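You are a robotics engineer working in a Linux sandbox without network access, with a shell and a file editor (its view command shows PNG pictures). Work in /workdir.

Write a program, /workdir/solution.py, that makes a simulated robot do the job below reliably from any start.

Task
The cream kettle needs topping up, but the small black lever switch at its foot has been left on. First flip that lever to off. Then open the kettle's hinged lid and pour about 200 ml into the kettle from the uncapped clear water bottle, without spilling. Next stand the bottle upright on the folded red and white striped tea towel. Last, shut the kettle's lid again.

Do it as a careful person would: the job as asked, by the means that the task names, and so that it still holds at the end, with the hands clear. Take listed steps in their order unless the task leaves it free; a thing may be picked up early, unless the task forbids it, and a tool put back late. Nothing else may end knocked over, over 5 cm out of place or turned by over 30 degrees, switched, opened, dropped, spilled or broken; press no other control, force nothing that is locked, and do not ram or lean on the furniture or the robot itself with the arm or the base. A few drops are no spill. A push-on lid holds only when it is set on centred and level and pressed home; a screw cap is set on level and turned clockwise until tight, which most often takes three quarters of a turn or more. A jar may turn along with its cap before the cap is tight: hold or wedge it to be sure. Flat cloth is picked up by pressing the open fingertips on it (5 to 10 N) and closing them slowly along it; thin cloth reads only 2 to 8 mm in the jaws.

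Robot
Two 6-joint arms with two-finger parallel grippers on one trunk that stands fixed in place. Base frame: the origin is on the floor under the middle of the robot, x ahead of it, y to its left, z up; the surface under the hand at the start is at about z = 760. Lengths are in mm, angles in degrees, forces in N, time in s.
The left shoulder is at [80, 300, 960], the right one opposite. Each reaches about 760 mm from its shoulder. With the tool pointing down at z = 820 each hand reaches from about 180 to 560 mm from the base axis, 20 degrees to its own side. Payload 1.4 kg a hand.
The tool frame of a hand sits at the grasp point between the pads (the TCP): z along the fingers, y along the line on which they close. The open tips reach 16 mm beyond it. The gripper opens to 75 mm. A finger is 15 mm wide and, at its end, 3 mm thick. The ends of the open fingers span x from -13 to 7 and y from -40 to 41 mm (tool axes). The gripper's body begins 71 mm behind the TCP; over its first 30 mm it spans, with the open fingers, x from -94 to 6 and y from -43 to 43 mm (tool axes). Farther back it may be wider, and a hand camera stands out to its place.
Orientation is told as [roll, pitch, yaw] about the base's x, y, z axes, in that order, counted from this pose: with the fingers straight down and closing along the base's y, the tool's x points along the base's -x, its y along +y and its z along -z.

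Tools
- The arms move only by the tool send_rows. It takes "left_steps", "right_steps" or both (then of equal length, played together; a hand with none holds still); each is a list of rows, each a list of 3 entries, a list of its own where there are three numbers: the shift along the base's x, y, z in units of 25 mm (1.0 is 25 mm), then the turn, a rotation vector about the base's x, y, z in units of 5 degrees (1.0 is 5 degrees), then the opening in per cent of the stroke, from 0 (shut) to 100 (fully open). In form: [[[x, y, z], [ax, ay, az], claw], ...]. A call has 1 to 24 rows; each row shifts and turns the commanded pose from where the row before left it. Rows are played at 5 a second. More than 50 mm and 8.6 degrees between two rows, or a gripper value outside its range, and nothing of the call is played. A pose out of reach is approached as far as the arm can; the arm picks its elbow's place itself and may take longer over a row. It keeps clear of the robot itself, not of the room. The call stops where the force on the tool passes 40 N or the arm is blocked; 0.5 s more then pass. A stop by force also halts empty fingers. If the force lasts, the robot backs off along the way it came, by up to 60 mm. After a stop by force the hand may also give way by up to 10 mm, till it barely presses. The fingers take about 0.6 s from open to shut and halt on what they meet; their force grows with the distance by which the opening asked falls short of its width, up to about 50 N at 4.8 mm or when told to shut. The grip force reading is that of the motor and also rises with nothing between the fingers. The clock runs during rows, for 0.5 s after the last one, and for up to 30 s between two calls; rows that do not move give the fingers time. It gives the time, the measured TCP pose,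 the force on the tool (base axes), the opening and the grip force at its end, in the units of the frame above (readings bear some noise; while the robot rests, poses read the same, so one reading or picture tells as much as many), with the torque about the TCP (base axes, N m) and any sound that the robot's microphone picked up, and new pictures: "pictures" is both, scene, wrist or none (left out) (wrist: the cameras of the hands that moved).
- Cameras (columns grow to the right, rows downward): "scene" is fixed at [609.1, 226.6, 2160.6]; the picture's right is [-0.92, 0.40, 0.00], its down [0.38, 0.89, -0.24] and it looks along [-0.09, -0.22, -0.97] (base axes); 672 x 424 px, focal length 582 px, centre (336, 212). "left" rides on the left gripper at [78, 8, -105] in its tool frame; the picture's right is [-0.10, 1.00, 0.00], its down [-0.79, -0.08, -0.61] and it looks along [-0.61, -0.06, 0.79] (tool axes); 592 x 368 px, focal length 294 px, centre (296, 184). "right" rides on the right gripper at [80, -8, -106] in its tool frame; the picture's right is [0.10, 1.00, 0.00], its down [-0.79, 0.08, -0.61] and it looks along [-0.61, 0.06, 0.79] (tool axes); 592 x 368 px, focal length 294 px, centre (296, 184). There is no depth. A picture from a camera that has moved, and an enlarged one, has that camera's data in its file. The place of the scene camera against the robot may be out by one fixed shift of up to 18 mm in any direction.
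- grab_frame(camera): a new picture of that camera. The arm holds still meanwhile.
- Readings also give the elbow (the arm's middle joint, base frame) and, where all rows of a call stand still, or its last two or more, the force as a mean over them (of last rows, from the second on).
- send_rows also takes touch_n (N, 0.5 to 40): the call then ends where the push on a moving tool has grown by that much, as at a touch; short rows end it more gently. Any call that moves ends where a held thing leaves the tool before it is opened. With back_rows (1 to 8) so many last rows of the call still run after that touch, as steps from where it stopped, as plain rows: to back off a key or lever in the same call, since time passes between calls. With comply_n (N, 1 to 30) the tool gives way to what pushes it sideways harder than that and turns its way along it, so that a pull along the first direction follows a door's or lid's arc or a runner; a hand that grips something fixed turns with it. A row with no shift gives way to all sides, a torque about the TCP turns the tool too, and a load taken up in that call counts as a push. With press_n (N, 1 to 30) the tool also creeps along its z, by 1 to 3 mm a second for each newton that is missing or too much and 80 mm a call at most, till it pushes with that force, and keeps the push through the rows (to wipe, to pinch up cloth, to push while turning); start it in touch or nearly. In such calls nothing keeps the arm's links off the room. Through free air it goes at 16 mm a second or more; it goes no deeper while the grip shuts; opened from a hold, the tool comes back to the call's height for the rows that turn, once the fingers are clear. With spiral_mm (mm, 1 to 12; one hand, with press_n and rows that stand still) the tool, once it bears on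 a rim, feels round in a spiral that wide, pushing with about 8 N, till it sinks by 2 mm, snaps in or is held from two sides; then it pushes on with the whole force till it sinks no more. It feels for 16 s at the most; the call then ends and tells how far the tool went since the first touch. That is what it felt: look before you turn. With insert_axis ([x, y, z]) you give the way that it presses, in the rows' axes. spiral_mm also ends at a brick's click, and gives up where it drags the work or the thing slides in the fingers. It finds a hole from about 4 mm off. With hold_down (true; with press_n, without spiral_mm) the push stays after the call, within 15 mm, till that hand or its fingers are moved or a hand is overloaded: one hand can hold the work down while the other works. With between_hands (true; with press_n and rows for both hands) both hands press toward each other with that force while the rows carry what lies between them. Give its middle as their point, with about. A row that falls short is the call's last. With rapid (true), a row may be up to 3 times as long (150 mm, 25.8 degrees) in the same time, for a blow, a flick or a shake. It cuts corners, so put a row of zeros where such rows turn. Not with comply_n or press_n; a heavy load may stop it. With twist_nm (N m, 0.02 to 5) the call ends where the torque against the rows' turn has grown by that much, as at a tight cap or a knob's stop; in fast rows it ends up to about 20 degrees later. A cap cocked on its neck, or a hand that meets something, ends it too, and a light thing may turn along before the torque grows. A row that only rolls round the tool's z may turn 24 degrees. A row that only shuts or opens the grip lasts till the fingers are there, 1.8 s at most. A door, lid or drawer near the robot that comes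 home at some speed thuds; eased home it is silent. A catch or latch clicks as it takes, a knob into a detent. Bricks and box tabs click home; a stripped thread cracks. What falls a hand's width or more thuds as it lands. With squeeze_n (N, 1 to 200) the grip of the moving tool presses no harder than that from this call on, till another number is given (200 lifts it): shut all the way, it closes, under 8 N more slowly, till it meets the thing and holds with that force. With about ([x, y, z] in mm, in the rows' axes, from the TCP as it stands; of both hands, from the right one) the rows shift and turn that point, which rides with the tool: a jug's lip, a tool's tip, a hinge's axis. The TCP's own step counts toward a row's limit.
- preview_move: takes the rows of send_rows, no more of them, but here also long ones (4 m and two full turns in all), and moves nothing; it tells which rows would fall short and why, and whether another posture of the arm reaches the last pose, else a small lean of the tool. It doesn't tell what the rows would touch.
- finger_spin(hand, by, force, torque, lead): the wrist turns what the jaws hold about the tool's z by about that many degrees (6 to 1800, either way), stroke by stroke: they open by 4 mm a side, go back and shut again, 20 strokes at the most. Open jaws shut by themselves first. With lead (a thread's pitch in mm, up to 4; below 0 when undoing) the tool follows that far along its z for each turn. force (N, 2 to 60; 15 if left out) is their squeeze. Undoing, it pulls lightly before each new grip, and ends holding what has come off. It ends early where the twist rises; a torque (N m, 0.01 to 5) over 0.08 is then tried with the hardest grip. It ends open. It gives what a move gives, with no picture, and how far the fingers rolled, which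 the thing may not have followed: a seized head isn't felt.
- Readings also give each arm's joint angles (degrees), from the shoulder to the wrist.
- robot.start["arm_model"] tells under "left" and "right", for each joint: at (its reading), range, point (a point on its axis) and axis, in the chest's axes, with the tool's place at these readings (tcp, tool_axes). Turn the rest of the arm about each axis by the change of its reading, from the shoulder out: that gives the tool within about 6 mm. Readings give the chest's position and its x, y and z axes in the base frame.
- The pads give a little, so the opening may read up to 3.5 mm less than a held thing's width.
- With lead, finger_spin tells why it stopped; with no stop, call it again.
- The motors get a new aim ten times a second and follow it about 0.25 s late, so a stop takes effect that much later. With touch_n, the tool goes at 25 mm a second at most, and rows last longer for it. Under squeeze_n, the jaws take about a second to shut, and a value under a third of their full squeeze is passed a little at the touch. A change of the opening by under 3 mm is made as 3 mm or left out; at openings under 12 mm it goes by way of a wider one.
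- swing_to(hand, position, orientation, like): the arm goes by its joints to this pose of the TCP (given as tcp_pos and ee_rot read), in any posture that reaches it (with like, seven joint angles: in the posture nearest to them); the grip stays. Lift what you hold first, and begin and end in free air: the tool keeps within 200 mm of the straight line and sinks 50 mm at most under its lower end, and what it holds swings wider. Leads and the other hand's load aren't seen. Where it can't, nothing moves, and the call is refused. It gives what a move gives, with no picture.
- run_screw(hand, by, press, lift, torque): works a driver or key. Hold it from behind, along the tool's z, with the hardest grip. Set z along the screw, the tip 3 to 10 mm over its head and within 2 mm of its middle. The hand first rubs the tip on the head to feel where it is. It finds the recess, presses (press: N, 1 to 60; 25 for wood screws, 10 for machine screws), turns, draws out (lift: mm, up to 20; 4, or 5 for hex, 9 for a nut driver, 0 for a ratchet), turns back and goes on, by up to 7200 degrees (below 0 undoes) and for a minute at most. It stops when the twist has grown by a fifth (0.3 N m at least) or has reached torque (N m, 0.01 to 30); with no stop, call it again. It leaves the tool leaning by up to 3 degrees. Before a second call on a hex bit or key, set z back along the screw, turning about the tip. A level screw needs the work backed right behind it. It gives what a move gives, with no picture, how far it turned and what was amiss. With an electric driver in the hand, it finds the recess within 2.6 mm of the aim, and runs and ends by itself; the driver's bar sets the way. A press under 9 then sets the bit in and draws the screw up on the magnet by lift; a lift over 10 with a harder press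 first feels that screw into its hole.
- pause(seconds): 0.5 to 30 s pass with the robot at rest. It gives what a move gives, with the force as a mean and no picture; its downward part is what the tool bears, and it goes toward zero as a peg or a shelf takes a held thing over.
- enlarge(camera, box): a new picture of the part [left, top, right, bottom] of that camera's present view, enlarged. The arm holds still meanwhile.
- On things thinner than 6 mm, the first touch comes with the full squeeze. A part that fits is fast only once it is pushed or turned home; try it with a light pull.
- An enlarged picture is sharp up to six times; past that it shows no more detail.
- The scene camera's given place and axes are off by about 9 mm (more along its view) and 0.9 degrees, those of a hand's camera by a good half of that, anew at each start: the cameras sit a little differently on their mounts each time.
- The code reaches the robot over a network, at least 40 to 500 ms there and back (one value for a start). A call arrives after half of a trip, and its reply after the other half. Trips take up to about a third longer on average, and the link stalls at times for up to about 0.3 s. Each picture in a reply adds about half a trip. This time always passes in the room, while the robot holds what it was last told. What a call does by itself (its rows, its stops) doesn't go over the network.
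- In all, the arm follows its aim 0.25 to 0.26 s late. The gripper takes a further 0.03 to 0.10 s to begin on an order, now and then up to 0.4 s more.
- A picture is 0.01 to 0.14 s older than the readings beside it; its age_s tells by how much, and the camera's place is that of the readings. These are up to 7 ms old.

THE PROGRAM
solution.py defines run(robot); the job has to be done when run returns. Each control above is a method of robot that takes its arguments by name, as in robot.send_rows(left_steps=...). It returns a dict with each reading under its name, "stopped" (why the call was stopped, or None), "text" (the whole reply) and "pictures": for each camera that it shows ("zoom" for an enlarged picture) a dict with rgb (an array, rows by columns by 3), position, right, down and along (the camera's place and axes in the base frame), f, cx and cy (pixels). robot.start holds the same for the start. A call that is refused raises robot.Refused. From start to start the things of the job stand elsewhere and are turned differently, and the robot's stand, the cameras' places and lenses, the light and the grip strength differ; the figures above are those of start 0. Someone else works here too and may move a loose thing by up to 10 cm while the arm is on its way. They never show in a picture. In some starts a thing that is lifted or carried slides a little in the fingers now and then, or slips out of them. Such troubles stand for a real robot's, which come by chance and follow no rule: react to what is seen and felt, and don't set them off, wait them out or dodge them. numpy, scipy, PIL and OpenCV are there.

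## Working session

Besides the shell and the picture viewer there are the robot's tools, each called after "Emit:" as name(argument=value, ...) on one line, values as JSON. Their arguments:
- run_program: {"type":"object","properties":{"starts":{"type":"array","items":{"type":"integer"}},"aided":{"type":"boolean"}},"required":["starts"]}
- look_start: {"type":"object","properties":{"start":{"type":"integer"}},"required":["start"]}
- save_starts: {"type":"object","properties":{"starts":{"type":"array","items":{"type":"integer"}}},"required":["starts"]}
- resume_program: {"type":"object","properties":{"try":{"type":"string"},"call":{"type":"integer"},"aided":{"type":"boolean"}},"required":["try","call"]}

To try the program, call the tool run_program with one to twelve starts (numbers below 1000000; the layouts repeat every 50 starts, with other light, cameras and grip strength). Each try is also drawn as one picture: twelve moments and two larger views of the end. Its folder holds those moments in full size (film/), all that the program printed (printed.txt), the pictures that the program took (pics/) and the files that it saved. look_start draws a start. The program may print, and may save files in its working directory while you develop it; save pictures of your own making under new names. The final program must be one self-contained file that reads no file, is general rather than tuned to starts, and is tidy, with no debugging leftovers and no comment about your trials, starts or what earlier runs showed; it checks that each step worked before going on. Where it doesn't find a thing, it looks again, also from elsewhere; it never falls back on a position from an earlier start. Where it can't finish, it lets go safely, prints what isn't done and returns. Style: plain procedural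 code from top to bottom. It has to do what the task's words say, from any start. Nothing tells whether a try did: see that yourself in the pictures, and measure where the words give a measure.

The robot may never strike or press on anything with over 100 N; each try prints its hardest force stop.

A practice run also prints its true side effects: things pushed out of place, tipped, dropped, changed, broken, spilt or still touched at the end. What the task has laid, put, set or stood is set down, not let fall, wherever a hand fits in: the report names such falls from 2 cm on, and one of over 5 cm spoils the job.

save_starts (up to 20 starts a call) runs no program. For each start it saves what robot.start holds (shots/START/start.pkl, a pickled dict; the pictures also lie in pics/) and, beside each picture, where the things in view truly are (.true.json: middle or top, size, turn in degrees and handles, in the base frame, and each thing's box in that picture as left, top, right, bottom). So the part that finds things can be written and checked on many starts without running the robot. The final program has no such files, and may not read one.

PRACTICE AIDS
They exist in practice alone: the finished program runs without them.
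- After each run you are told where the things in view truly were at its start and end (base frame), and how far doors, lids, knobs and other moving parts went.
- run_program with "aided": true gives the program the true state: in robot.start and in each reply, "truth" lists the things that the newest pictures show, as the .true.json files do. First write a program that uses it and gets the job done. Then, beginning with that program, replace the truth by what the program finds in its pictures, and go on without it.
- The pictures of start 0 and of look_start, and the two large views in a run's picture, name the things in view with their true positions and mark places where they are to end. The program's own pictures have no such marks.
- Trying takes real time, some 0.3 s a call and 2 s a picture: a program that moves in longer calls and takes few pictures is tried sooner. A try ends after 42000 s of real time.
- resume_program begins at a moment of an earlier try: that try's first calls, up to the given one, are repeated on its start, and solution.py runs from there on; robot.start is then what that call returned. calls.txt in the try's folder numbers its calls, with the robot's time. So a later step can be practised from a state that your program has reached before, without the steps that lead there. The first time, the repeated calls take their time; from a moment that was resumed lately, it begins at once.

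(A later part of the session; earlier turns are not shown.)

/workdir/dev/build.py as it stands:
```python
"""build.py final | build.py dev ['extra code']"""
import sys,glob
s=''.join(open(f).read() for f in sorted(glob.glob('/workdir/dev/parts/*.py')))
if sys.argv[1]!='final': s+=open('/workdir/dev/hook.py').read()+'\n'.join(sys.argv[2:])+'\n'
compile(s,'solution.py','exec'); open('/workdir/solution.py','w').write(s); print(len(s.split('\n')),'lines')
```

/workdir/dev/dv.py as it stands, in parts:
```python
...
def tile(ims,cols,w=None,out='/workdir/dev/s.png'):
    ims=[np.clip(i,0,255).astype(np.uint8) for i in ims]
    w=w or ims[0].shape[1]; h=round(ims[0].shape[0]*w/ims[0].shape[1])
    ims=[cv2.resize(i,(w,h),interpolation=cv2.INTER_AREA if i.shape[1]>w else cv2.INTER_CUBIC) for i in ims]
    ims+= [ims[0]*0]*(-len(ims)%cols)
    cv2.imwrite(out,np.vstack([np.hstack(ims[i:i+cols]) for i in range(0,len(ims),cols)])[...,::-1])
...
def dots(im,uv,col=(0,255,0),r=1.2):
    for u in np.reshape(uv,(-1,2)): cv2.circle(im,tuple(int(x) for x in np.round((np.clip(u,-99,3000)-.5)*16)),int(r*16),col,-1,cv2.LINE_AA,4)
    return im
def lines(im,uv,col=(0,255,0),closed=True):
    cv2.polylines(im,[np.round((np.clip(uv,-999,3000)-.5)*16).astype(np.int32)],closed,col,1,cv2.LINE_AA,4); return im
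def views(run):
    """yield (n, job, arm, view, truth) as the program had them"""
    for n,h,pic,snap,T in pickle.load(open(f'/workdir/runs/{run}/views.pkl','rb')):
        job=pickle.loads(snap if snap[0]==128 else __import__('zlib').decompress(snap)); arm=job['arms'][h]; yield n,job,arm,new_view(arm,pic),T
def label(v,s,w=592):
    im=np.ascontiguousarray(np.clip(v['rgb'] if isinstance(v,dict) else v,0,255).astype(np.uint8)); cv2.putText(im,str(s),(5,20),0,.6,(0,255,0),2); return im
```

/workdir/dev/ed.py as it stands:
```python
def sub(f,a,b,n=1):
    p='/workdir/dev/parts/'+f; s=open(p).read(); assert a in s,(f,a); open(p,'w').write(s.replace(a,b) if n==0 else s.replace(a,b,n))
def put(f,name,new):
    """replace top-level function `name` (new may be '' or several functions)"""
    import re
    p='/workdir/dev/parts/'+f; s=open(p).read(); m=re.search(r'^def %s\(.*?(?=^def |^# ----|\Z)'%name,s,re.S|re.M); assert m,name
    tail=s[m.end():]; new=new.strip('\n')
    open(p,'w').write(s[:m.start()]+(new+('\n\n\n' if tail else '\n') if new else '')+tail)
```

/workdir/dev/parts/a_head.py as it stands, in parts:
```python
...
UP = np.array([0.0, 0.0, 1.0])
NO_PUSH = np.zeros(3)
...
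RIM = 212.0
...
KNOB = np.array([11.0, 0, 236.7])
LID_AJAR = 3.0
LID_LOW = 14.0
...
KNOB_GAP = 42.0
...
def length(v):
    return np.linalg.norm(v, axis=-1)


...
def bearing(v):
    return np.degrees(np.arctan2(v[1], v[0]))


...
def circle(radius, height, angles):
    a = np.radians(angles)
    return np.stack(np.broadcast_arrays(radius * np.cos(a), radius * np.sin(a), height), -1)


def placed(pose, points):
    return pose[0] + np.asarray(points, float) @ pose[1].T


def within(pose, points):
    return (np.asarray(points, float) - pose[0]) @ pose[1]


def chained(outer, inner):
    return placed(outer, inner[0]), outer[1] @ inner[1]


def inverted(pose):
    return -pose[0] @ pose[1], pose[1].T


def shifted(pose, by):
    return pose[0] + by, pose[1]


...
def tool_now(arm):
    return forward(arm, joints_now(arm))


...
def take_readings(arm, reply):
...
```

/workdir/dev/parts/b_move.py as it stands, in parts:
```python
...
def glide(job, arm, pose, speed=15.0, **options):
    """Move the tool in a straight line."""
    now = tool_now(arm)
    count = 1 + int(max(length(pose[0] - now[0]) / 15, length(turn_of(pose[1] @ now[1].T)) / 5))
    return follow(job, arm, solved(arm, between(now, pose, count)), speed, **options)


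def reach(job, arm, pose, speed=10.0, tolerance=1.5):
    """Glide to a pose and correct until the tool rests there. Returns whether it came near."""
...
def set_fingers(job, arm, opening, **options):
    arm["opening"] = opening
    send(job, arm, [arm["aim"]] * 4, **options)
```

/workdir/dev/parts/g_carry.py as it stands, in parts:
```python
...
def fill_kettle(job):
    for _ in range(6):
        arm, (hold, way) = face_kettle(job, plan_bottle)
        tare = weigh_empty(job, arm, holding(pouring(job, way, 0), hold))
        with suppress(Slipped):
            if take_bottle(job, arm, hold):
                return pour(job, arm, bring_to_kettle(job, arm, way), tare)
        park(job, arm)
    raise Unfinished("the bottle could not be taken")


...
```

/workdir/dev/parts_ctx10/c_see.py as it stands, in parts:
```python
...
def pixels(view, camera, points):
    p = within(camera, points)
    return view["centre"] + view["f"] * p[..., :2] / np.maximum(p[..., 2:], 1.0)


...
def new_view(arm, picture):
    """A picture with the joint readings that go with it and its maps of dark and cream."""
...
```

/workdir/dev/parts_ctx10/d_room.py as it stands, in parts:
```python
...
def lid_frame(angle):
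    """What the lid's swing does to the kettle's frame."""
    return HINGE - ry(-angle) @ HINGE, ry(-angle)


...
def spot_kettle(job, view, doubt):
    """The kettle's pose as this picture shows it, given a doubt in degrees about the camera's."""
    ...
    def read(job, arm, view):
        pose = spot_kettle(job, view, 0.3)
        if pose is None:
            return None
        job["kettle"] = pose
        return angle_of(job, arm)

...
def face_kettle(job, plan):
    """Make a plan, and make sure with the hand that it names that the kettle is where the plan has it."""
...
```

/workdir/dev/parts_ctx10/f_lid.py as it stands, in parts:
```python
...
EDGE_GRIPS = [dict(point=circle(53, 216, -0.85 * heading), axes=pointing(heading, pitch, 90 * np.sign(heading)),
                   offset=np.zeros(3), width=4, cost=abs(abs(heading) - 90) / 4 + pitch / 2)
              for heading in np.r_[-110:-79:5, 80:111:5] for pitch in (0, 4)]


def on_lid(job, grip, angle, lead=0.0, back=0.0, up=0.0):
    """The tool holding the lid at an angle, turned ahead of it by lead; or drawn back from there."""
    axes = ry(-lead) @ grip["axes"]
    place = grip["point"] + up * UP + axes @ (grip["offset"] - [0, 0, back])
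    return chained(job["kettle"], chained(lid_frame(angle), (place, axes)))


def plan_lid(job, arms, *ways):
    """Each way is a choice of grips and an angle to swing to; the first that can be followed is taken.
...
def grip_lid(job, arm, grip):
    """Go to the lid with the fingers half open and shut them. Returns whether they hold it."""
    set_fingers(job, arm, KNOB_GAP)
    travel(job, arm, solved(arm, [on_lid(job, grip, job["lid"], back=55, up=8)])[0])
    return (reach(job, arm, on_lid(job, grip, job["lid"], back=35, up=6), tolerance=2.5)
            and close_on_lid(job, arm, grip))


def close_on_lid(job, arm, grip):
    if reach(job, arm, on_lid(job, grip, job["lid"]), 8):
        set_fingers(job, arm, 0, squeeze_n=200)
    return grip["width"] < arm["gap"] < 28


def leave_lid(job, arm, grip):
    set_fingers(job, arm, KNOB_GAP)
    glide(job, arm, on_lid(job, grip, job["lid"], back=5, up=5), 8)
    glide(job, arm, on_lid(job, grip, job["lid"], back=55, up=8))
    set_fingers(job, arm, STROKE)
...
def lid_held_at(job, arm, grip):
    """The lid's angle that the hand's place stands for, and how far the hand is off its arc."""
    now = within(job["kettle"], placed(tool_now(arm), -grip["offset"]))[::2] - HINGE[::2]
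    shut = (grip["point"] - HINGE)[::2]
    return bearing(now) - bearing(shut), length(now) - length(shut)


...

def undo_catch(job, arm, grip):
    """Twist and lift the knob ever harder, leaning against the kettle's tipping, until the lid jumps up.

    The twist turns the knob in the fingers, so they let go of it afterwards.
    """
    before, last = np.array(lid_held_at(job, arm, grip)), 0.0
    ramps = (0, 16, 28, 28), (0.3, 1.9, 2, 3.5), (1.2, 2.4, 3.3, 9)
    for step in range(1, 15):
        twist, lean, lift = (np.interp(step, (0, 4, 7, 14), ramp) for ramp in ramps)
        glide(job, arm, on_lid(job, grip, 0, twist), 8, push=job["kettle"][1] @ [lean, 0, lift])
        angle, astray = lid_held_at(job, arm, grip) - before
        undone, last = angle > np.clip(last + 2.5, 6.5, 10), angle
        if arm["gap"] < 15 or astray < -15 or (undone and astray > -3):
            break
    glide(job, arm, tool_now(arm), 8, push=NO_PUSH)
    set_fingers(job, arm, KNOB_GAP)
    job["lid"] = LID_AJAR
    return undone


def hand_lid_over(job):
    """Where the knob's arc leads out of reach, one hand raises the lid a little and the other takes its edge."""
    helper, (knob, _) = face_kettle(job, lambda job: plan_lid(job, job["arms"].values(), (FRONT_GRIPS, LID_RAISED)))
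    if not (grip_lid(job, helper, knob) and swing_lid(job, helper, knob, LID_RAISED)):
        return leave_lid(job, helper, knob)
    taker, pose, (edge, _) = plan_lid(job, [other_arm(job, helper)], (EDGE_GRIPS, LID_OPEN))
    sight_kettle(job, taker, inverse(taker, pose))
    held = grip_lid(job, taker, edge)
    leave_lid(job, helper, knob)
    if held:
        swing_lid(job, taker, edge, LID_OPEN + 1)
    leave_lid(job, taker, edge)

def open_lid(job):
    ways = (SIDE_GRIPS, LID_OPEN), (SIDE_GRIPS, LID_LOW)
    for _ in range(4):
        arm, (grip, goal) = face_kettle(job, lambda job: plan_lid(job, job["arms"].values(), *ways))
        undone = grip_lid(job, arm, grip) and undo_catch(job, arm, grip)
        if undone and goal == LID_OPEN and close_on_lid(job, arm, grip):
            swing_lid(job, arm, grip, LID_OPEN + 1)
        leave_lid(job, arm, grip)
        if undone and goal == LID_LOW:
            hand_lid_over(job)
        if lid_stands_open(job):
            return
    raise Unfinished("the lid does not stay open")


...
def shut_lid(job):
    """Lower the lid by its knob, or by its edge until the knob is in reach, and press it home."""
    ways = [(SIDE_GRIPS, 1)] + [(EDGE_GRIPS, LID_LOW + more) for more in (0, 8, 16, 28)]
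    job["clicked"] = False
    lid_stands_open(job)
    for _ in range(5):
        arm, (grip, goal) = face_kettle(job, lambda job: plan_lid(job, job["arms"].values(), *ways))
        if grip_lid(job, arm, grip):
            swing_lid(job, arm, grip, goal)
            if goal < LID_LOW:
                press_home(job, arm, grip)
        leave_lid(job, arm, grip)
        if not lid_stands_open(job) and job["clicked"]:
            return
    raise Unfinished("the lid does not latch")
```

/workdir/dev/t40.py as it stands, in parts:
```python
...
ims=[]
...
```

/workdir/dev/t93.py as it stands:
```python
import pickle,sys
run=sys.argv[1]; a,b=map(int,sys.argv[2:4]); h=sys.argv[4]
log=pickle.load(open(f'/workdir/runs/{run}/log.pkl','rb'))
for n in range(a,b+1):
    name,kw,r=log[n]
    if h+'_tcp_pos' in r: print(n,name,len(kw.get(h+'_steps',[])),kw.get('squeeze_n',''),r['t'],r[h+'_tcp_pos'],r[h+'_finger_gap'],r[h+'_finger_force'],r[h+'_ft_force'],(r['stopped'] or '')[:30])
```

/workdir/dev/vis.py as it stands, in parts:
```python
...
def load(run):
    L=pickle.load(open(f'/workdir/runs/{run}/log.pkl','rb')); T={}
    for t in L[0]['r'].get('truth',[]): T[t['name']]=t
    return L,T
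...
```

```bash
cd /workdir/dev && export OMP_NUM_THREADS=1 && grep -h -B4 -E "grip_lid \((True|False), ([0-9]|1[0-4])\.[0-9]\)" /workdir/runs/*/out.txt | grep -E "plan_lid|grip_lid" | sed -E 's/^ *[0-9]+- *[0-9]+ +[0-9]+ //' | paste - - | cut -c1-120; cat > t96.py <<'E'
from dv import *
run=sys.argv[1]; last=None
for n,h,pic,snap,T in pickle.load(open(f'/workdir/runs/{run}/views.pkl','rb')):
    job=pickle.loads(__import__('zlib').decompress(snap))
    if job['kettle'] is None or n<int(sys.argv[2]): continue
    k=np.r_[job['kettle'][0],bearing(job['kettle'][1][:,0])]
    if last is None or abs(k-last).max()>.5: print(n,ph,k) if last is not None else 0
    last=k; ph=h
E
python3 t96.py 044_start94 100; python3 t93.py 044_start94 309 322 right;  python3 t93.py 044_start94 333 343 right
```

```text
plan_lid ('right', -90, array([0., 0., 0.]), 82.0)	grip_lid (True, 11.3)
plan_lid ('right', -90, array([0., 0., 0.]), 14.0)	grip_lid (True, 11.3)
plan_lid ('right', -90, array([0., 0., 0.]), 82.0)	grip_lid (True, 11.5)
plan_lid ('right', -90, array([0., 0., 0.]), 82.0)	grip_lid (True, 11.6)
plan_lid ('right', -90, array([0., 0., 0.]), 14.0)	grip_lid (True, 11.3)
plan_lid ('right', -90, array([0., 0., 0.]), 82.0)	grip_lid (True, 11.7)
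plan_lid ('right', -90, array([0., 0., 0.]), 14.0)	grip_lid (True, 10.1)
plan_lid ('right', -90, array([0., 0., 0.]), 82.0)	grip_lid (True, 11.2)
plan_lid ('right', -90, array([0., 0., 0.]), 14.0)	grip_lid (True, 10.4)
plan_lid ('right', -90, array([0., 0., 0.]), 82.0)	grip_lid (True, 10.9)
plan_lid ('right', -85, array([0., 0., 0.]), 14.0)	grip_lid (True, 10.5)
plan_lid ('right', -80, array([0., 0., 0.]), 82.0)	grip_lid (True, 11.6)
plan_lid ('right', -100, array([0., 0., 0.]), 22.0)	grip_lid (True, 11.6)
plan_lid ('right', -75, array([6, 0, 6]), 1)	grip_lid (False, 0.0)
plan_lid ('right', -80, array([0., 0., 0.]), 82.0)	grip_lid (True, 10.9)
plan_lid ('right', -100, array([0., 0., 0.]), 22.0)	grip_lid (True, 11.8)
plan_lid ('right', -90, array([0., 0., 0.]), 82.0)	grip_lid (True, 11.4)
plan_lid ('right', -90, array([0., 0., 0.]), 14.0)	grip_lid (True, 10.7)
plan_lid ('right', -80, array([0., 0., 0.]), 82.0)	grip_lid (True, 10.6)
plan_lid ('right', -105, array([0., 0., 0.]), 14.0)	grip_lid (False, 3.5)
plan_lid ('right', -95, array([0., 0., 0.]), 30.0)	grip_lid (False, 3.5)
plan_lid ('right', -90, array([0., 0., 0.]), 30.0)	grip_lid (False, 3.5)
plan_lid ('right', -90, array([0., 0., 0.]), 42.0)	grip_lid (False, 3.5)
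plan_lid ('right', -90, array([0., 0., 0.]), 42.0)	grip_lid (False, 3.2)
105 right [719.1  58.4 759.5 134.7]
106 right [719.   58.8 759.1 134.1]
130 right [717.7  59.6 760.4 135.1]
131 right [719.3  60.2 759.  134.5]
160 right [716.5  58.8 760.9 135.6]
178 left [714.3  59.6 760.1 135. ]
202 right [719.8  59.5 759.  133.5]
203 right [718.5  58.1 760.2 136.7]
221 left [717.6  60.7 759.4 136.7]
299 right [717.5  59.2 760.3 137.1]
322 right [719.8  58.9 762.2 136.7]
323 right [720.1  56.7 760.3 141.5]
345 right [722.7  55.8 761.8 140.6]
346 right [720.1  55.6 762.  144.1]
368 right [721.9  53.8 762.6 143.4]
369 right [722.2  64.5 766.8 147.5]
391 right [720.1  54.7 763.9 146.9]
392 right [722.7  64.4 767.  148.7]
420 right [720.1  55.3 763.8 148.1]
421 right [721.4  64.4 766.1 151.3]
309 send_rows 8  704.4 [545.0, -68.3, 1169.0] 41.6 0.0 [-1.4, 0.6, -2.9] 
310 send_rows 17  708.5 [681.9, -59.9, 1081.2] 41.6 0.2 [-4.9, -1.8, -0.5] 
311 send_rows 5  710.1 [694.8, -42.0, 1076.2] 41.6 0.1 [-7.9, -2.1, -2.2] 
312 send_rows 3  711.4 [694.6, -41.2, 1072.5] 41.6 0.1 [-6.0, -2.5, -1.9] 
313 send_rows 8  713.8 [712.0, -12.6, 1062.8] 41.6 0.1 [-14.1, -4.4, -2.1] 
314 send_rows 3  715.0 [713.3, -14.1, 1062.6] 41.6 1.0 [3.7, -0.2, 1.3] 
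315 send_rows 4 200 716.7 [710.7, -9.5, 1059.5] 3.5 55.0 [-3.2, -1.2, 0.0] 
316 send_rows 4  718.3 [712.6, -12.6, 1059.1] 42.2 0.0 [3.9, 0.7, 1.5] 
317 send_rows 4  719.7 [712.8, -19.8, 1054.9] 42.2 0.1 [1.8, 0.6, 1.1] 
318 send_rows 7  721.8 [684.9, -58.2, 1071.9] 42.2 0.1 [9.8, 3.1, 2.1] 
319 send_rows 4  723.4 [684.6, -58.2, 1071.7] 74.9 0.1 [7.2, 2.3, 1.0] 
320 send_rows 20  728.1 [302.9, -297.3, 1083.3] 74.9 0.2 [5.0, 1.8, 4.4] 
321 send_rows 13  731.8 [455.1, -203.0, 1066.8] 74.9 0.1 [-0.3, -0.2, 2.3] 
333 send_rows 4  755.2 [616.2, -51.8, 1002.9] 41.9 0.1 [0.3, 0.2, 2.0] 
334 send_rows 20  759.9 [668.0, -96.9, 1116.7] 41.9 0.0 [-7.7, -1.1, -2.0] 
335 send_rows 4  761.4 [690.1, -68.9, 1074.4] 41.9 0.0 [-6.5, -1.9, -0.9] 
336 send_rows 5  763.0 [701.3, -49.8, 1071.5] 41.9 0.0 [-9.1, -2.3, -1.4] 
337 send_rows 8  765.4 [716.0, -16.7, 1070.0] 41.9 0.0 [-16.1, -5.3, -2.5] 
338 send_rows 4 200 767.4 [713.2, -12.9, 1069.0] 3.5 55.1 [-6.0, -1.9, -0.7] 
339 send_rows 4  769.0 [714.6, -14.6, 1069.4] 42.6 0.1 [-7.0, -2.7, -0.4] 
340 send_rows 4  770.5 [718.0, -23.2, 1063.9] 42.6 0.0 [5.9, 1.0, 1.5] 
341 send_rows 7  772.5 [692.5, -67.9, 1066.0] 42.6 0.1 [8.4, 3.0, 1.2] 
342 send_rows 4  774.1 [691.6, -67.3, 1065.6] 74.9 0.1 [5.9, 1.7, 0.5] 
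343 send_rows 22  779.2 [301.5, -297.1, 1082.8] 74.9 0.1 [-0.2, 0.1, -1.2] 
```

```bash
cd /workdir/dev && export OMP_NUM_THREADS=1 && cat > t97.py <<'E'
from dv import *
run=sys.argv[1]; ns=list(map(int,sys.argv[2:])); ims=[]
for n,h,pic,snap,T in pickle.load(open(f'/workdir/runs/{run}/views.pkl','rb')):
    if n not in ns: continue
    job=pickle.loads(__import__('zlib').decompress(snap)); arm=job['arms'][h]; v=new_view(arm,pic)
    p=spot_kettle(job,v,.3); im=label(v,f"{n} {h}")
    if p is not None:
        print(n,p[0],bearing(p[1][:,0]),v['share'],len(v['edges'][0]),'eye',within(p,v['camera'][0])); dots(im,v['edges'][1])
    else: p=job['kettle']
    a=np.arange(0,360,10)
    lines(im,pixels(v,v['camera'],placed(chained(p,lid_frame(job['lid'])),circle(61,215,a))),(255,0,0))
    lines(im,pixels(v,v['camera'],placed(chained(p,lid_frame(job['lid'])),KNOB+circle(12.5,0,a))),(255,0,0))
    lines(im,pixels(v,v['camera'],placed(p,circle(60,RIM,a))),(0,200,255))
    ims.append(im)
tile(ims,2,592)
E
python3 t97.py 044_start94 178 299 307 332; grep study_kettle /workdir/runs/044_start9[45]/out.txt; ls /workdir/runs/044_start94/film
```

```text
178 [719.8  59.5 759. ] 133.54013966947744 0.8333333333333334 90 eye [-126.8  380.2  140.7]
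307 [719.8  58.9 762.2] 136.66298316408196 0.7310344827586207 106 eye [ 93.5 267.7 298.3]
332 [722.7  55.8 761.8] 140.56257873720384 0.7851239669421488 95 eye [-34.9 248.1 300.8]
/workdir/runs/044_start94/out.txt:  6- 19    47 study_kettle left 6  off [ 0.  -0.1 -0.3 -1.8 -1.5  3.1]
/workdir/runs/044_start94/out.txt: 19- 35    93 study_kettle right 6  off [ 0.   0.7 -2.4  6.8 -1.9  2.8]
/workdir/runs/044_start94/out.txt: 64- 82   198 study_kettle left 12  off [ 0.  -0.1  0.1 -2.  -1.6  2.4]
/workdir/runs/044_start94/out.txt: 82-103   253 study_kettle right 12  off [ 0.  -0.6  0.8  3.8 -2.1  3.1]
/workdir/runs/044_start95/out.txt:  6- 20    42 study_kettle left 6  off [-0.  -0.3  0.3 -0.5 -0.1 -0.9]
/workdir/runs/044_start95/out.txt: 20- 38    98 study_kettle right 6  off [-0.  -0.   0.   1.9 -1.6 -1. ]
/workdir/runs/044_start95/out.txt: 77- 96   227 study_kettle left 12  off [-0.  -0.4  0.1 -0.3 -0.2 -1.2]
/workdir/runs/044_start95/out.txt: 96-115   276 study_kettle right 12  off [ 0.  -0.1 -0.1  2.2 -1.6 -0.6]
00_0s.png
01_42s.png
02_72s.png
03_120s.png
04_172s.png
05_221s.png
06_308s.png
07_386s.png
08_534s.png
09_740s.png
10_821s.png
11_954s.png
```

View /workdir/dev/s.png

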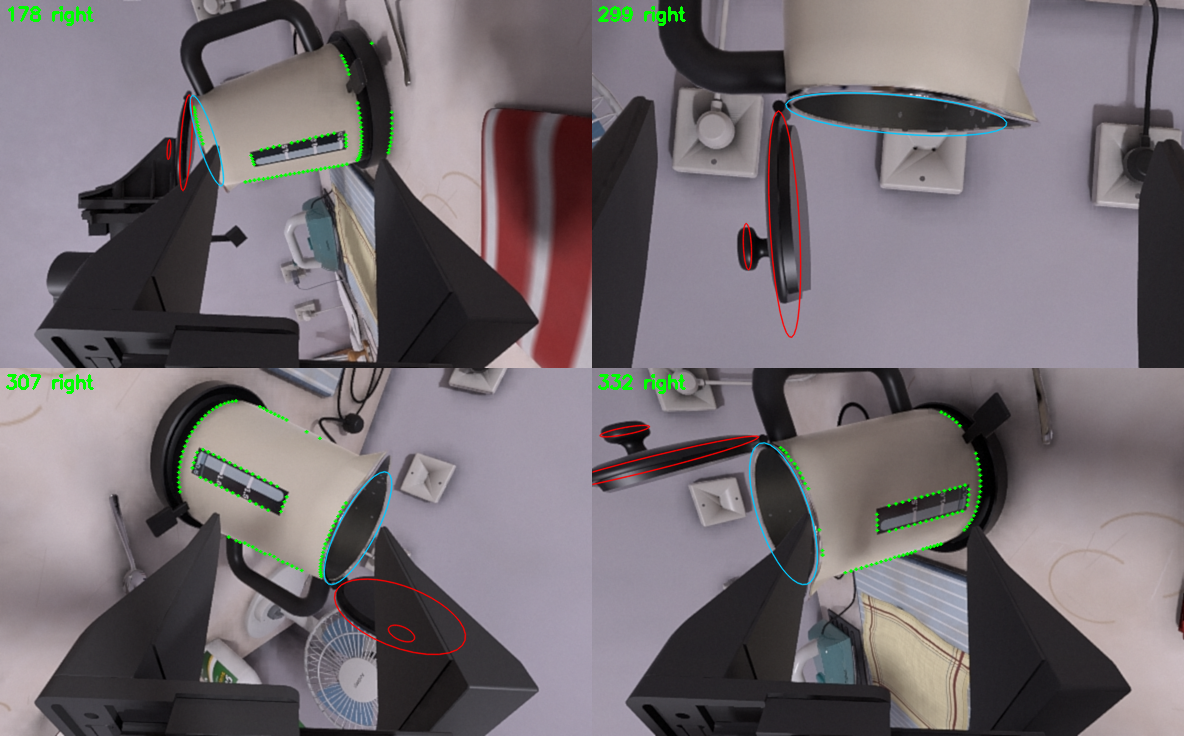

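```bash
cd /workdir/dev && export OMP_NUM_THREADS=1 && cat > t98.py <<'E'
from dv import *
import re
for d in sorted(sum([glob.glob('/workdir/runs/'+p+'*') for p in sys.argv[1:]],[])):
    if not os.path.exists(d+'/views.pkl'): continue
    txt=open(d+'/out.txt').read()
    ns=[int(a) for a,g in re.findall(r'-\s*(\d+)\s+\d+ grip_lid \(\w+, ([0-9.]+)\)',txt) if 1<float(g)<14]
    if not ns: continue
    L=pickle.load(open(d+'/log.pkl','rb')); V=pickle.load(open(d+'/views.pkl','rb'))
    for n in ns:
        snap=next(v[3] for v in V if v[0]>n)
        job=pickle.loads(snap if snap[0]==128 else __import__('zlib').decompress(snap)); arm=job['arms']['right']
        snap=[v[3] for v in V if v[0]<n][-1]; lid=pickle.loads(snap if snap[0]==128 else __import__('zlib').decompress(snap))['lid']
        for m in (n-1,n):
            r=L[m][2]; take_readings(arm,r); F=chained(job['kettle'],lid_frame(lid)); t=chained(inverted(F),tool_now(arm))
            print(d[14:],m,f"lid {lid:.0f}",t[0],f"r {length(t[0][:2]):.0f}",'z',np.degrees(t[1][:,2]),'x',np.degrees(t[1][2,0]).round(1),'q',arm['read'].round(),arm['gap'],np.array(r['right_ft_force'])@F[1],(np.array(r['right_wrist_torque'])@F[1]*100).round())
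E
python3 t98.py 043 044 02
```

```text
043_start82 168 lid 26 [ 18.   49.8 219.5] r 53 z [  9.8 -56.5   0.5] x 0.4 q [ 25.  52.  78. -46.  29. -63.] 41.7 [0.6 8.9 1.9] [-5. -6. 12.]
043_start82 169 lid 26 [ 16.6  48.8 214.5] r 52 z [  9.4 -56.5  -0.2] x -0.1 q [ 26.  52.  77. -45.  28. -63.] 10.9 [0.4 5.3 1.5] [-23.   3.  -1.]
043_start82 323 lid 80 [  5.4  51.6 213.6] r 52 z [ -9.6 -56.3  -4.3] x 0.3 q [ 18.  62.  31.   7.  32. -15.] 41.7 [-1.7  8.8 -3.9] [ 2. 11.  4.]
043_start82 324 lid 80 [  5.4  51.3 214.9] r 52 z [ -9.7 -56.4  -3.3] x -1.0 q [ 18.  62.  31.   6.  31. -14.] 11.8 [ 1.4  7.9 -3.5] [-41. -10.   1.]
044_start67 160 lid 23 [ 12.3  52.2 216.9] r 54 z [  0.2 -57.3   0. ] x 0.1 q [ 38.  47.  84. -40.   6. -65.] 41.6 [0.9 9.7 1.1] [-3. -3.  8.]
044_start67 161 lid 23 [ 12.8  51.5 215.3] r 53 z [  0.2 -57.3  -0.4] x -0.0 q [ 38.  47.  83. -39.   6. -65.] 11.4 [ 0.8  2.2 -0. ] [-33.  -1.  -1.]
044_start67 309 lid 82 [ 12.3  51.4 216.1] r 53 z [  0.1 -57.3  -0.3] x 0.0 q [ 27.  46.  70. -26.  20.  -7.] 41.9 [ 0.4  7.3 -2.4] [3. 0. 6.]
044_start67 310 lid 82 [ 12.1  50.8 215.7] r 52 z [ -0.2 -57.3   0. ] x 0.6 q [ 27.  46.  70. -26.  19.  -7.] 10.7 [ 1.4  8.8 -2.5] [-5. 13. 10.]
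044_start94 186 lid 23 [ 20.6  48.8 217.8] r 53 z [ 10.2 -56.4   0.2] x -0.0 q [ 26.  50.  81. -51.  29. -68.] 41.6 [ 3.5 12.4 -0.4] [-9.  5. 12.]
044_start94 187 lid 23 [ 19.1  48.4 216.1] r 52 z [  9.7 -56.5   0.1] x -0.9 q [ 26.  50.  81. -50.  29. -67.] 10.6 [ 3.5 11.3 -0.4] [-30.  -4.  -5.]
044_start94 314 lid 82 [  1.2  53.5 217. ] r 54 z [-14.8 -55.4   0.2] x -0.1 q [ 18.  60.  30.  11.  27. -18.] 41.6 [ 0.9 -2.4  3. ] [ 5. -7. -8.]
044_start94 315 lid 82 [ -2.1  51.9 211.7] r 52 z [-14.9 -55.3  -0.6] x -0.1 q [ 19.  60.  31.  11.  28. -18.] 3.5 [ 0.2  3.1 -1.5] [ 6. 12. 13.]
044_start94 337 lid 82 [  9.7  50.9 214. ] r 52 z [ -4.9 -56.9  -4.3] x 0.4 q [ 15.  61.  36.  -5.  41. -15.] 41.9 [-1.2 14.3 -9.3] [ 2. 14. 10.]
044_start94 338 lid 82 [  9.2  51.  211.9] r 52 z [ -4.9 -56.9  -4.9] x 0.1 q [ 16.  61.  36.  -5.  41. -15.] 3.5 [-0.2  5.3 -3.5] [-1. 11. -0.]
044_start94 360 lid 82 [ 12.3  50.9 216.3] r 52 z [  0.1 -57.2  -4.1] x 0.3 q [ 14.  62.  38. -15.  46. -11.] 41.9 [-0.3 11.2 -8.3] [ 1. -1.  6.]
044_start94 361 lid 82 [ 11.1  50.5 212.1] r 52 z [ -0.  -57.1  -5. ] x 0.0 q [ 14.  62.  38. -15.  46. -11.] 3.5 [ 0.8  6.8 -5. ] [-4.  6.  3.]
044_start94 383 lid 82 [ 12.   51.9 215.9] r 53 z [ -0.1 -57.3   0.1] x 0.3 q [ 14.  62.  39. -16.  45. -11.] 41.9 [ 1.2  7.7 -6.4] [1. 1. 7.]
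044_start94 384 lid 82 [ 11.9  50.6 212.2] r 52 z [ -0.  -57.3  -1. ] x -0.2 q [ 15.  63.  38. -16.  46. -10.] 3.5 [ 0.6  3.7 -2. ] [2. 4. 1.]
044_start94 412 lid 82 [  7.7  52.3 217.8] r 53 z [ -0.3 -57.3   0.4] x 0.1 q [ 14.  64.  35. -15.  46. -11.] 41.9 [-1.2  5.1 -5.3] [-1.  8.  5.]
044_start94 413 lid 82 [  7.2  51.9 214.9] r 52 z [ -0.2 -57.3  -0.4] x 0.1 q [ 14.  64.  35. -15.  46. -11.] 3.2 [-0.1 -0.5  1. ] [-3. 15. -0.]
```

```bash
cd /workdir/dev && export OMP_NUM_THREADS=1 && python3 - <<'E'
from ed import *
put('f_lid.py','undo_catch','''
def undo_catch(job, arm, grip):
    """Twist and lift the knob ever harder, leaning against the kettle's tipping, until the lid jumps up.

    The twist turns the knob in the fingers, so they let go of it afterwards.
    """
    before, angles = np.array(lid_held_at(job, arm, grip)), [0.0]
    ramps = (0, 16, 28, 28), (0.3, 1.9, 2, 3.5), (1.2, 2.4, 3.3, 9)
    for step in range(1, 15):
        twist, lean, lift = (np.interp(step, (0, 4, 7, 14), ramp) for ramp in ramps)
        glide(job, arm, on_lid(job, grip, 0, twist), 8, push=job["kettle"][1] @ [lean, 0, lift])
        angle, astray = lid_held_at(job, arm, grip) - before
        angles.append(angle)
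        undone = angle + np.diff(angles).max() > 11
        if arm["gap"] < 15 or astray < -15 or (undone and astray > -3):
            break
    glide(job, arm, tool_now(arm), 8, push=NO_PUSH)
    set_fingers(job, arm, KNOB_GAP)
    job["lid"] = LID_AJAR * undone
    return undone


def grip_lower(job, arm, grip):
    """Let the open fingers down onto the shut lid to feel its height, and take the knob again there."""
    glide(job, arm, on_lid(job, grip, 0), 8)
    glide(job, arm, on_lid(job, grip, 0, up=-11), 5, push=NO_PUSH)
    sunk = on_lid(job, grip, 0)[0][2] - tool_now(arm)[0][2]
    job["kettle"] = shifted(job["kettle"], min(3 - sunk, 0) * UP)
    set_fingers(job, arm, 0)
    glide(job, arm, on_lid(job, grip, 0), 5, push=NO_PUSH)
    return holds_lid(arm, grip)
''')
put('f_lid.py','close_on_lid','''
def close_on_lid(job, arm, grip):
    if reach(job, arm, on_lid(job, grip, job["lid"]), 8):
        set_fingers(job, arm, 0, squeeze_n=200)
    return holds_lid(arm, grip)


def holds_lid(arm, grip):
    return grip["width"] < arm["gap"] < 28
''')
sub('f_lid.py','''    for _ in range(4):
        arm, (grip, goal) = face_kettle(job, lambda job: plan_lid(job, job["arms"].values(), *ways))
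        undone = grip_lid(job, arm, grip) and undo_catch(job, arm, grip)
''','''    for _ in range(6):
        arm, (grip, goal) = face_kettle(job, lambda job: plan_lid(job, job["arms"].values(), *ways))
        held = grip_lid(job, arm, grip)
        undone = held and undo_catch(job, arm, grip)
        if held and not undone:
            undone = grip_lower(job, arm, grip) and undo_catch(job, arm, grip)
''')
sub('f_lid.py','offset=np.zeros(3), width=4,','offset=np.zeros(3), width=2,')
sub('f_lid.py','''for pitch in (0, 4)]
''','''for pitch in (0, 4)]
LOWERING_GRIPS = [dict(grip, point=grip["point"] - 4 * UP, gap=60) for grip in EDGE_GRIPS]
''')
sub('f_lid.py','[(EDGE_GRIPS, LID_LOW + more)','[(LOWERING_GRIPS, LID_LOW + more)')
sub('f_lid.py','''Returns whether they hold it."""
    set_fingers(job, arm, KNOB_GAP)''','''Returns whether they hold it."""
    set_fingers(job, arm, grip.get("gap", KNOB_GAP))''')
E
python3 -c "
import pickle
for r in ('044_start94','044_start95'): print({k:v[0] for k,v in pickle.load(open(f'/workdir/runs/{r}/snaps.pkl','rb')).items()})"
python3 build.py dev "RESUME=('044_start95','open_lid')"
```

```text
{'survey': 0, 'switch_off': 107, 'open_lid': 132, 'fill_kettle': 204, 'stand_bottle': 275, 'shut_lid': 296}
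{'survey': 0, 'switch_off': 121, 'open_lid': 152}
1874 lines
```

Emit:
resume_program(try="044_start95", call=152, aided=true)

```text
start 95: the program ran to its end; ended at 1083 s after 343 calls; force stops 0; side effects: none; picture: runs/045_start95/film.png
truly, at the start (base frame, mm): kettle switch middle [685.0, -43.0, 789.0], turned to 14.0 degrees (shut 0.0, open 14.0); kettle lid middle [717.0, 62.0, 975.0], turned to -0.0 degrees (shut 0.0, open 82.0); water bottle middle [354.0, -28.0, 866.0], turned -179.0 degrees; kettle middle [736.0, 41.0, 874.0], turned -45.0 degrees; folded tea towel middle [493.0, -165.0, 768.0], turned -53.0 degrees; creased handkerchief middle [510.0, 364.0, 777.0], its own corners [[312.0, 361.0, 778.0], [496.0, 179.0, 780.0], [688.0, 363.0, 777.0], [503.0, 545.0, 781.0]], 100% lying open; table ironing board middle [506.0, 364.0, 768.0], turned -45.0 degrees; lid middle [707.0, -283.0, 766.0], turned -45.0 degrees; iron middle [573.0, 650.0, 850.0], turned -45.0 degrees; lid middle [778.0, -424.0, 913.0], turned -45.0 degrees; coffee jar middle [778.0, -424.0, 841.0], turned -45.0 degrees; silicone iron rest middle [573.0, 651.0, 767.0], turned -45.0 degrees; teaspoon middle [714.0, -92.0, 767.0], turned -33.0 degrees; kettle base middle [714.0, 64.0, 771.0], turned -45.0 degrees; iron cord middle [792.0, 439.0, 777.0]; dial middle [834.0, -297.0, 808.0], turned to 0.0 degrees (shut 0.0, open 355.0)
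truly, at the end (base frame, mm): kettle switch middle [689.0, -47.0, 798.0], turned to 0.0 degrees (shut 0.0, open 14.0); kettle lid middle [718.0, 59.0, 975.0], turned to -0.0 degrees (shut 0.0, open 82.0); water bottle middle [482.0, -147.0, 883.0], turned -161.0 degrees; kettle middle [738.0, 40.0, 874.0], turned -43.0 degrees; folded tea towel middle [493.0, -165.0, 768.0], turned -53.0 degrees; creased handkerchief middle [510.0, 364.0, 777.0], its own corners [[312.0, 361.0, 778.0], [496.0, 179.0, 780.0], [688.0, 363.0, 777.0], [503.0, 545.0, 781.0]], 100% lying open; table ironing board middle [506.0, 364.0, 768.0], turned -45.0 degrees
truly, parts that move: kettle switch turns from 0 (shut) to 14 (open) degrees: 14 at the start, -0 to 14 on the way, 0 at the end; kettle lid turns from 0 (shut) to 82 (open) degrees: -0 at the start, -0 to 82 on the way, -0 at the end; dial turns from 0 (shut) to 355 (open) degrees: 0 at the start, 0 to 0 on the way, 0 at the end; spray bottle trigger turns from 0 (shut) to 20 (open) degrees: -0 at the start, -0 to -0 on the way, -0 at the end; desk fan vanes turns from 0 (shut) to 180 (open) degrees: 0 at the start, 0 to 0 on the way, 0 at the end; desk fan speed dial turns from 0 (shut) to 120 (open) degrees: 0 at the start, 0 to 0 on the way, 0 at the end
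Done; about 189 ml were poured.
```

```bash
cd /workdir/dev && grep -v -E "tip |weigh|sight_bottle" /workdir/runs/045_start95/out.txt | sed -E 's/array//g; s/np.float64//g' | cut -c1-170 | head -120
```

```text
  0-  5   350 find bottle [355.1 -27.6 760. ] true [354.0, -28.0, 866.0]
  5-  5   350 plan_lid ('right', -95, ([5, 0, 6]), 14.0)
  5-  7   355 sight_kettle right [ 15.  45. 100. -40.  38.  64.] Kerr [-1.  -1.9  2. ] 0.1 tilt 0
 13- 14   369 set_fingers (22.1, 56.3)
  7- 14   369 grip_lid (True, 22.1)
 14- 14   369 lid_held_at (([ 0.2, -0.2]), 22.1)
 15- 15   370 lid_held_at (([1.3, 0. ]), 22.1)
 16- 16   372 lid_held_at (([0.9, 2.3]), 22.1)
 17- 17   374 lid_held_at (([-0.4,  3.2]), 21.9)
 18- 18   376 lid_held_at (([2.1, 4.2]), 21.9)
 19- 19   378 lid_held_at (([5.6, 3.8]), 21.9)
 20- 20   379 lid_held_at (([10.9,  4.4]), 21.9)
 27- 32   406 find bottle [354.6 -28.3 760. ] true [354.0, -28.0, 866.0]
 32- 32   406 plan_lid ('left', -165, ([ 1,  0, -4]), 24.0)
 32- 35   411 sight_kettle left [-31.  21. 114. -11.  18. -10.] Kerr [ 1.1 -1.9 -0.2] 0.2 tilt 0
 41- 42   424 set_fingers (22.7, 56.1)
 35- 42   424 grip_lid (True, 22.7)
 44- 44   430 lid_held_at (([23.6,  0.4]), 22.7)
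 42- 44   430 swing_lid (True, 24.0, (23.6))
 44- 44   430 plan_lid ('right', -80, ([0., 0., 0.]), 82.0)
 44- 48   438 sight_kettle right [  7.  41. 116. -53.  40. -84.] Kerr [ 1.2 -0.3 -1.2] -0.2 tilt 0
 53- 54   449 set_fingers (11.3, 55.8)
 48- 54   449 grip_lid (True, 11.3)
 61- 61   467 lid_held_at (([43.6, -0.3]), 11.1)
 63- 63   477 lid_held_at (([82.1,  1. ]), 11.1)
 59- 63   477 swing_lid (True, 83.0, (82.0))
 70- 71   493 lid_angle ('right', 80.0, 81.9, 'Kerr [-0.2 -1.8  1.3] 0.2 tilt 0')
  0- 72   497 open_lid =====
 72- 77   505 find bottle [353.6 -28.4 760. ] true [354.0, -28.0, 866.0]
 77- 77   505 plan_bottle ('left', ([86.5,  0. , 27.5]), ([415.2, -90. ,  75. ]))
 77- 80   512 sight_kettle left [-30.  37.  87.   2.  22. -14.] Kerr [ 1.2 -1.9  0.3] 0.1 tilt 0
102-106   570 find bottle [353.8 -28.1 760. ] true [354.0, -28.0, 866.0]
106-106   570 plan_bottle ('left', ([86.5,  0. , 27.5]), ([415.1, -90. ,  75. ]))
106-109   577 sight_kettle left [-30.  37.  88.   1.  23. -14.] Kerr [ 0.9 -1.6 -0.3] 0.3 tilt 0
131-136   635 find bottle [354.1 -27.8 760. ] true [354.0, -28.0, 866.0]
136-136   635 plan_bottle ('left', ([86.5,  0. , 27.5]), ([415.3, -90. ,  75. ]))
136-139   643 sight_kettle left [-30.  37.  87.   1.  22. -15.] Kerr [ 0.8 -0.7  0. ] 0.2 tilt 0
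161-166   701 find bottle [353.9 -28.4 760. ] true [354.0, -28.0, 866.0]
166-166   701 plan_bottle ('left', ([86.5,  0. , 27.5]), ([415.2, -90. ,  75. ]))
166-169   708 sight_kettle left [-30.  37.  87.   0.  23. -15.] Kerr [ 0.1 -1.9  0.1] 0.1 tilt 0
194-195   758 set_fingers (57.5, 9.1)
195-196   760 set_fingers (56.2, 13.6)
197-198   764 check_hold [91.2 -1.8 31. ] [-54.    0.4 -19.2] Berr [  4.6 -14.3   3.1] tilt 0.7/1 gap 56.2
199-200   770 check_hold [84.2 -0.9 30.6] [-53.6  -0.3 -20.4] Berr [ 9.7 -8.1  9.4] tilt 2.5/1 gap 56.2
198-203   777 bring_to_kettle [415.2 -90.   75. ] Kerr [ 0.1 -1.9  0.1] 0.1 tilt 0
214-215   798 check_hold [89.5 -1.  33.5] [-53.5  -0.1 -20.5] Berr [11.3 -9.   2.6] tilt 0.6/2 gap 56.2
232-233   842 check_hold [90.5 -1.4 32.1] [-53.7   0.3 -19.9] Berr [11.2 -7.1  2.8] tilt 1.2/1 gap 56.2
 72-233   842 fill_kettle =====
233-236   853 find towel [ 489.5 -159.5  777. ] true [493.0, -165.0, 768.0]
237-238   858 check_hold [89.9 -0.9 33.1] [-53.7   0.  -20.1] Berr [  9.  -12.5   4.1] tilt 0.8/1 gap 56.2
236-246   873 set_down [ 493.6 -162.3  781.8] foot [ 489.5 -159.5  777. ]
249-252   892 find towel [ 488.7 -160.   777. ] true [493.0, -165.0, 768.0]
233-252   892 stand_bottle =====
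254-255   896 lid_angle ('right', 80.0, 81.9, 'Kerr [ 1.2 -1.3 -0. ] -0.7 tilt 0')
256-260   908 find bottle [ 480.3 -147.3  777. ] true [482.0, -147.0, 883.0]
260-260   908 plan_lid ('right', -105, ([0., 0., 0.]), 14.0)
260-263   912 sight_kettle right [ 20.  24.  71.  47.  15. -17.] Kerr [ 0.7 -2.2  1.2] -0.2 tilt 0
267-272   927 reach MISS [ 0.6 -0.7 11.2]
263-272   927 grip_lid (False, 59.9)
279-280   942 lid_angle ('right', 80.0, 81.9, 'Kerr [ 1.6 -1.6  1. ] -0.6 tilt 0')
281-285   954 find bottle [ 480.2 -147.9  777. ] true [482.0, -147.0, 883.0]
285-285   954 plan_lid ('right', -105, ([0., 0., 0.]), 14.0)
285-288   958 sight_kettle right [ 20.  24.  71.  47.  15. -17.] Kerr [ 0.4 -2.1  1.4] -0.2 tilt 0
296-297   975 set_fingers (10.5, 56.6)
288-297   975 grip_lid (True, 10.5)
301-301   993 lid_held_at (([14. , -4.6]), 10.3)
297-301   993 swing_lid (True, 14.0, (14.0))
310-311  1012 lid_angle ('right', 0.0, 2.9, 'Kerr [ 2.  -1.8  0.9] -0.5 tilt 0')
312-316  1024 find bottle [ 480.9 -149.2  777. ] true [482.0, -147.0, 883.0]
316-316  1024 plan_lid ('right', -105, ([6, 0, 6]), 1)
316-320  1033 sight_kettle right [ 28.  35.  78.  16.  -2. -88.] Kerr [ 2.6 -2.1  1.7] -0.5 tilt 0
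326-327  1049 set_fingers (21.9, 56.3)
320-327  1049 grip_lid (True, 21.9)
328-328  1050 lid_held_at (([2., 3.]), 21.9)
327-328  1050 swing_lid (True, 1, (2.0))
   ! 332 send_rows None ['heard: click']
341-342  1079 lid_angle ('right', 0.0, -0.0, 'Kerr [ 1.  -1.5  1.8] -0.5 tilt 0')
252-343  1083 shut_lid =====
calls 343 real 2696 cpu 62
```

```bash
cd /workdir/dev && export OMP_NUM_THREADS=1 && grep -E "tip |weigh|sight_bottle" /workdir/runs/045_start95/out.txt | cut -c1-170; python3 - <<'E'
import pickle
log=pickle.load(open('/workdir/runs/045_start95/log.pkl','rb'))
for n in list(range(265,274))+list(range(290,298)):
    name,kw,r=log[n]; h='right'
    if h+'_tcp_pos' in r: print(n,len(kw.get('right_steps',[])),r[h+'_tcp_pos'],r[h+'_joint angles'],r[h+'_finger_gap'],r[h+'_ft_force'],r[h+'_wrist_torque'],'OOR' if 'out of reach' in r['text'] else '')
E
ls t*.py | tr '\n' ' '
```

```text
 80- 89   532 weigh 20
 96- 97   550 sight_bottle False Berr [-0.4 -0.4  0.5] tilt 0.0/0
109-118   597 weigh 23
125-126   615 sight_bottle False Berr [-0.2 -0.1  0.5] tilt 0.0/0
139-148   662 weigh 21
155-156   681 sight_bottle False Berr [0.1 0.2 0.5] tilt 0.0/0
169-178   728 weigh 23
185-186   747 sight_bottle True Berr [ 10.2 -21.1  10.2] tilt 0.0/0
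188-189   750 sight_bottle True Berr [  7.7 -17.1   9.5] tilt 0.0/0
191-192   753 sight_bottle True Berr [  5.3 -12.8  10. ] tilt 0.0/0
205-214   798 weigh 455
215-217   805 tip 3.0->55.0->55.0 is 54.3 lip [  2.2  24.2 316.6] None real 6
217-218   808 tip 58.6->76.3->76.3 is 76.1 lip [  1.6  24.4 293.2] None real 130
218-219   814 tip 77.7->89.5->83.5 is 83.6 lip [  1.2  24.5 282.2] None real 1221
219-221   821 tip 79.2->74.8->0.0 is 1.0 lip [-14.7 123.  352. ] None real 7
223-232   842 weigh 266
246-247   873 sight_bottle True Berr [ 14.3 -15.9   8.6] tilt 0.0/0
265 10 [647.2, -96.2, 1166.0] [13.6, 33.6, 0.0, 51.5, 18.1, 66.0, -10.9] 59.9 [4.1, 1.2, 3.7] [-0.05, 0.11, -0.05] 
266 6 [678.1, -57.6, 1067.2] [15.5, 43.0, 0.0, 58.3, 3.0, 61.6, -15.2] 59.9 [-0.3, 0.6, 1.7] [-0.02, 0.08, -0.05] 
267 5 [689.7, -39.8, 1059.7] [16.7, 48.3, 0.0, 51.0, 4.6, 62.1, -15.0] 59.9 [-14.0, -3.4, -3.8] [-0.03, -0.11, 0.0] 
268 8 [708.9, -8.9, 1052.7] [19.1, 61.2, 0.0, 28.8, 13.6, 64.1, -14.6] 59.9 [-12.2, -3.6, -2.8] [0.0, -0.11, 0.09] 
269 3 [710.7, -12.4, 1046.7] [18.7, 61.2, 0.0, 29.8, 12.8, 64.0, -13.9] 59.9 [14.5, 5.1, 2.9] [-0.05, 0.06, 0.04] 
270 3 [711.9, -16.2, 1042.0] [18.5, 60.8, 0.0, 31.4, 12.1, 64.3, -14.3] 59.9 [7.8, 3.7, -0.3] [-0.01, 0.02, -0.01] 
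271 5 [710.2, -15.0, 1051.8] [18.6, 60.4, 0.0, 30.3, 13.0, 64.2, -14.3] 59.9 [-4.7, -1.5, -2.4] [0.07, -0.04, -0.01] 
272 3 [709.9, -13.1, 1064.2] [18.8, 60.3, 0.0, 28.7, 13.3, 64.5, -14.3] 59.9 [-1.9, -0.5, -1.8] [0.0, 0.0, -0.02] 
273 4 [710.5, -13.8, 1063.8] [18.8, 60.3, 0.0, 28.9, 13.1, 64.5, -14.3] 42.1 [5.1, 1.0, 1.0] [0.01, 0.03, -0.01] 
290 10 [644.5, -94.0, 1166.5] [14.0, 32.9, 0.0, 52.5, 17.7, 66.5, -10.6] 59.9 [6.3, 2.0, 3.7] [-0.02, 0.15, 0.02] 
291 6 [676.4, -58.3, 1068.0] [15.3, 42.2, 0.0, 60.0, 1.4, 61.0, -15.0] 59.9 [-6.2, -2.2, 0.7] [0.02, 0.11, -0.07] 
292 5 [688.1, -40.6, 1058.9] [16.6, 47.5, 0.0, 52.9, 3.3, 61.8, -14.9] 59.9 [-8.0, -2.7, -1.8] [0.01, -0.03, 0.01] 
293 8 [708.6, -11.5, 1053.1] [18.9, 59.4, 0.0, 32.5, 11.1, 64.1, -14.4] 59.9 [-9.4, -3.7, -2.1] [-0.03, -0.12, 0.06] 
294 3 [709.7, -14.9, 1044.9] [18.6, 59.1, 0.0, 34.5, 9.9, 64.1, -13.9] 59.9 [14.2, 4.1, 1.5] [-0.08, 0.03, 0.02] 
295 4 [708.9, -16.2, 1056.6] [18.6, 58.8, 0.0, 32.8, 11.4, 64.3, -14.0] 59.9 [11.8, 4.3, 1.2] [-0.01, 0.13, -0.06] 
296 3 [709.6, -15.4, 1049.9] [18.6, 58.9, 0.0, 34.0, 10.4, 64.1, -14.4] 59.9 [-6.7, -2.1, -2.4] [0.02, 0.0, -0.02] 
297 4 [708.7, -14.7, 1050.0] [18.6, 58.9, 0.0, 34.0, 10.3, 63.7, -14.2] 10.5 [0.0, 0.8, 0.9] [0.04, 0.02, -0.11] 
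t.py t10.py t11.py t12.py t13.py t14.py t15.py t16.py t17.py t18.py t19.py t2.py t20.py t21.py t22.py t23.py t24.py t25.py t26.py t27.py t28.py t29.py t3.py t30.py t31.py t32.py t33.py t34.py t35.py t36.py t37.py t38.py t39.py t4.py t40.py t41.py t42.py t43.py t44.py t45.py t46.py t47.py t48.py t49.py t5.py t50.py t51.py t52.py t53.py t54.py t55.py t55b.py t56.py t57.py t58.py t59.py t6.py t60.py t61.py t62.py t63.py t64.py t65.py t66.py t67.py t68.py t69.py t7.py t70.py t71.py t72.py t73.py t74.py t75.py t76.py t77.py t78.py t79.py t8.py t80.py t81.py t82.py t83.py t9.py t90.py t91.py t92.py t93.py t94.py t95.py t96.py t97.py t98.py 
```

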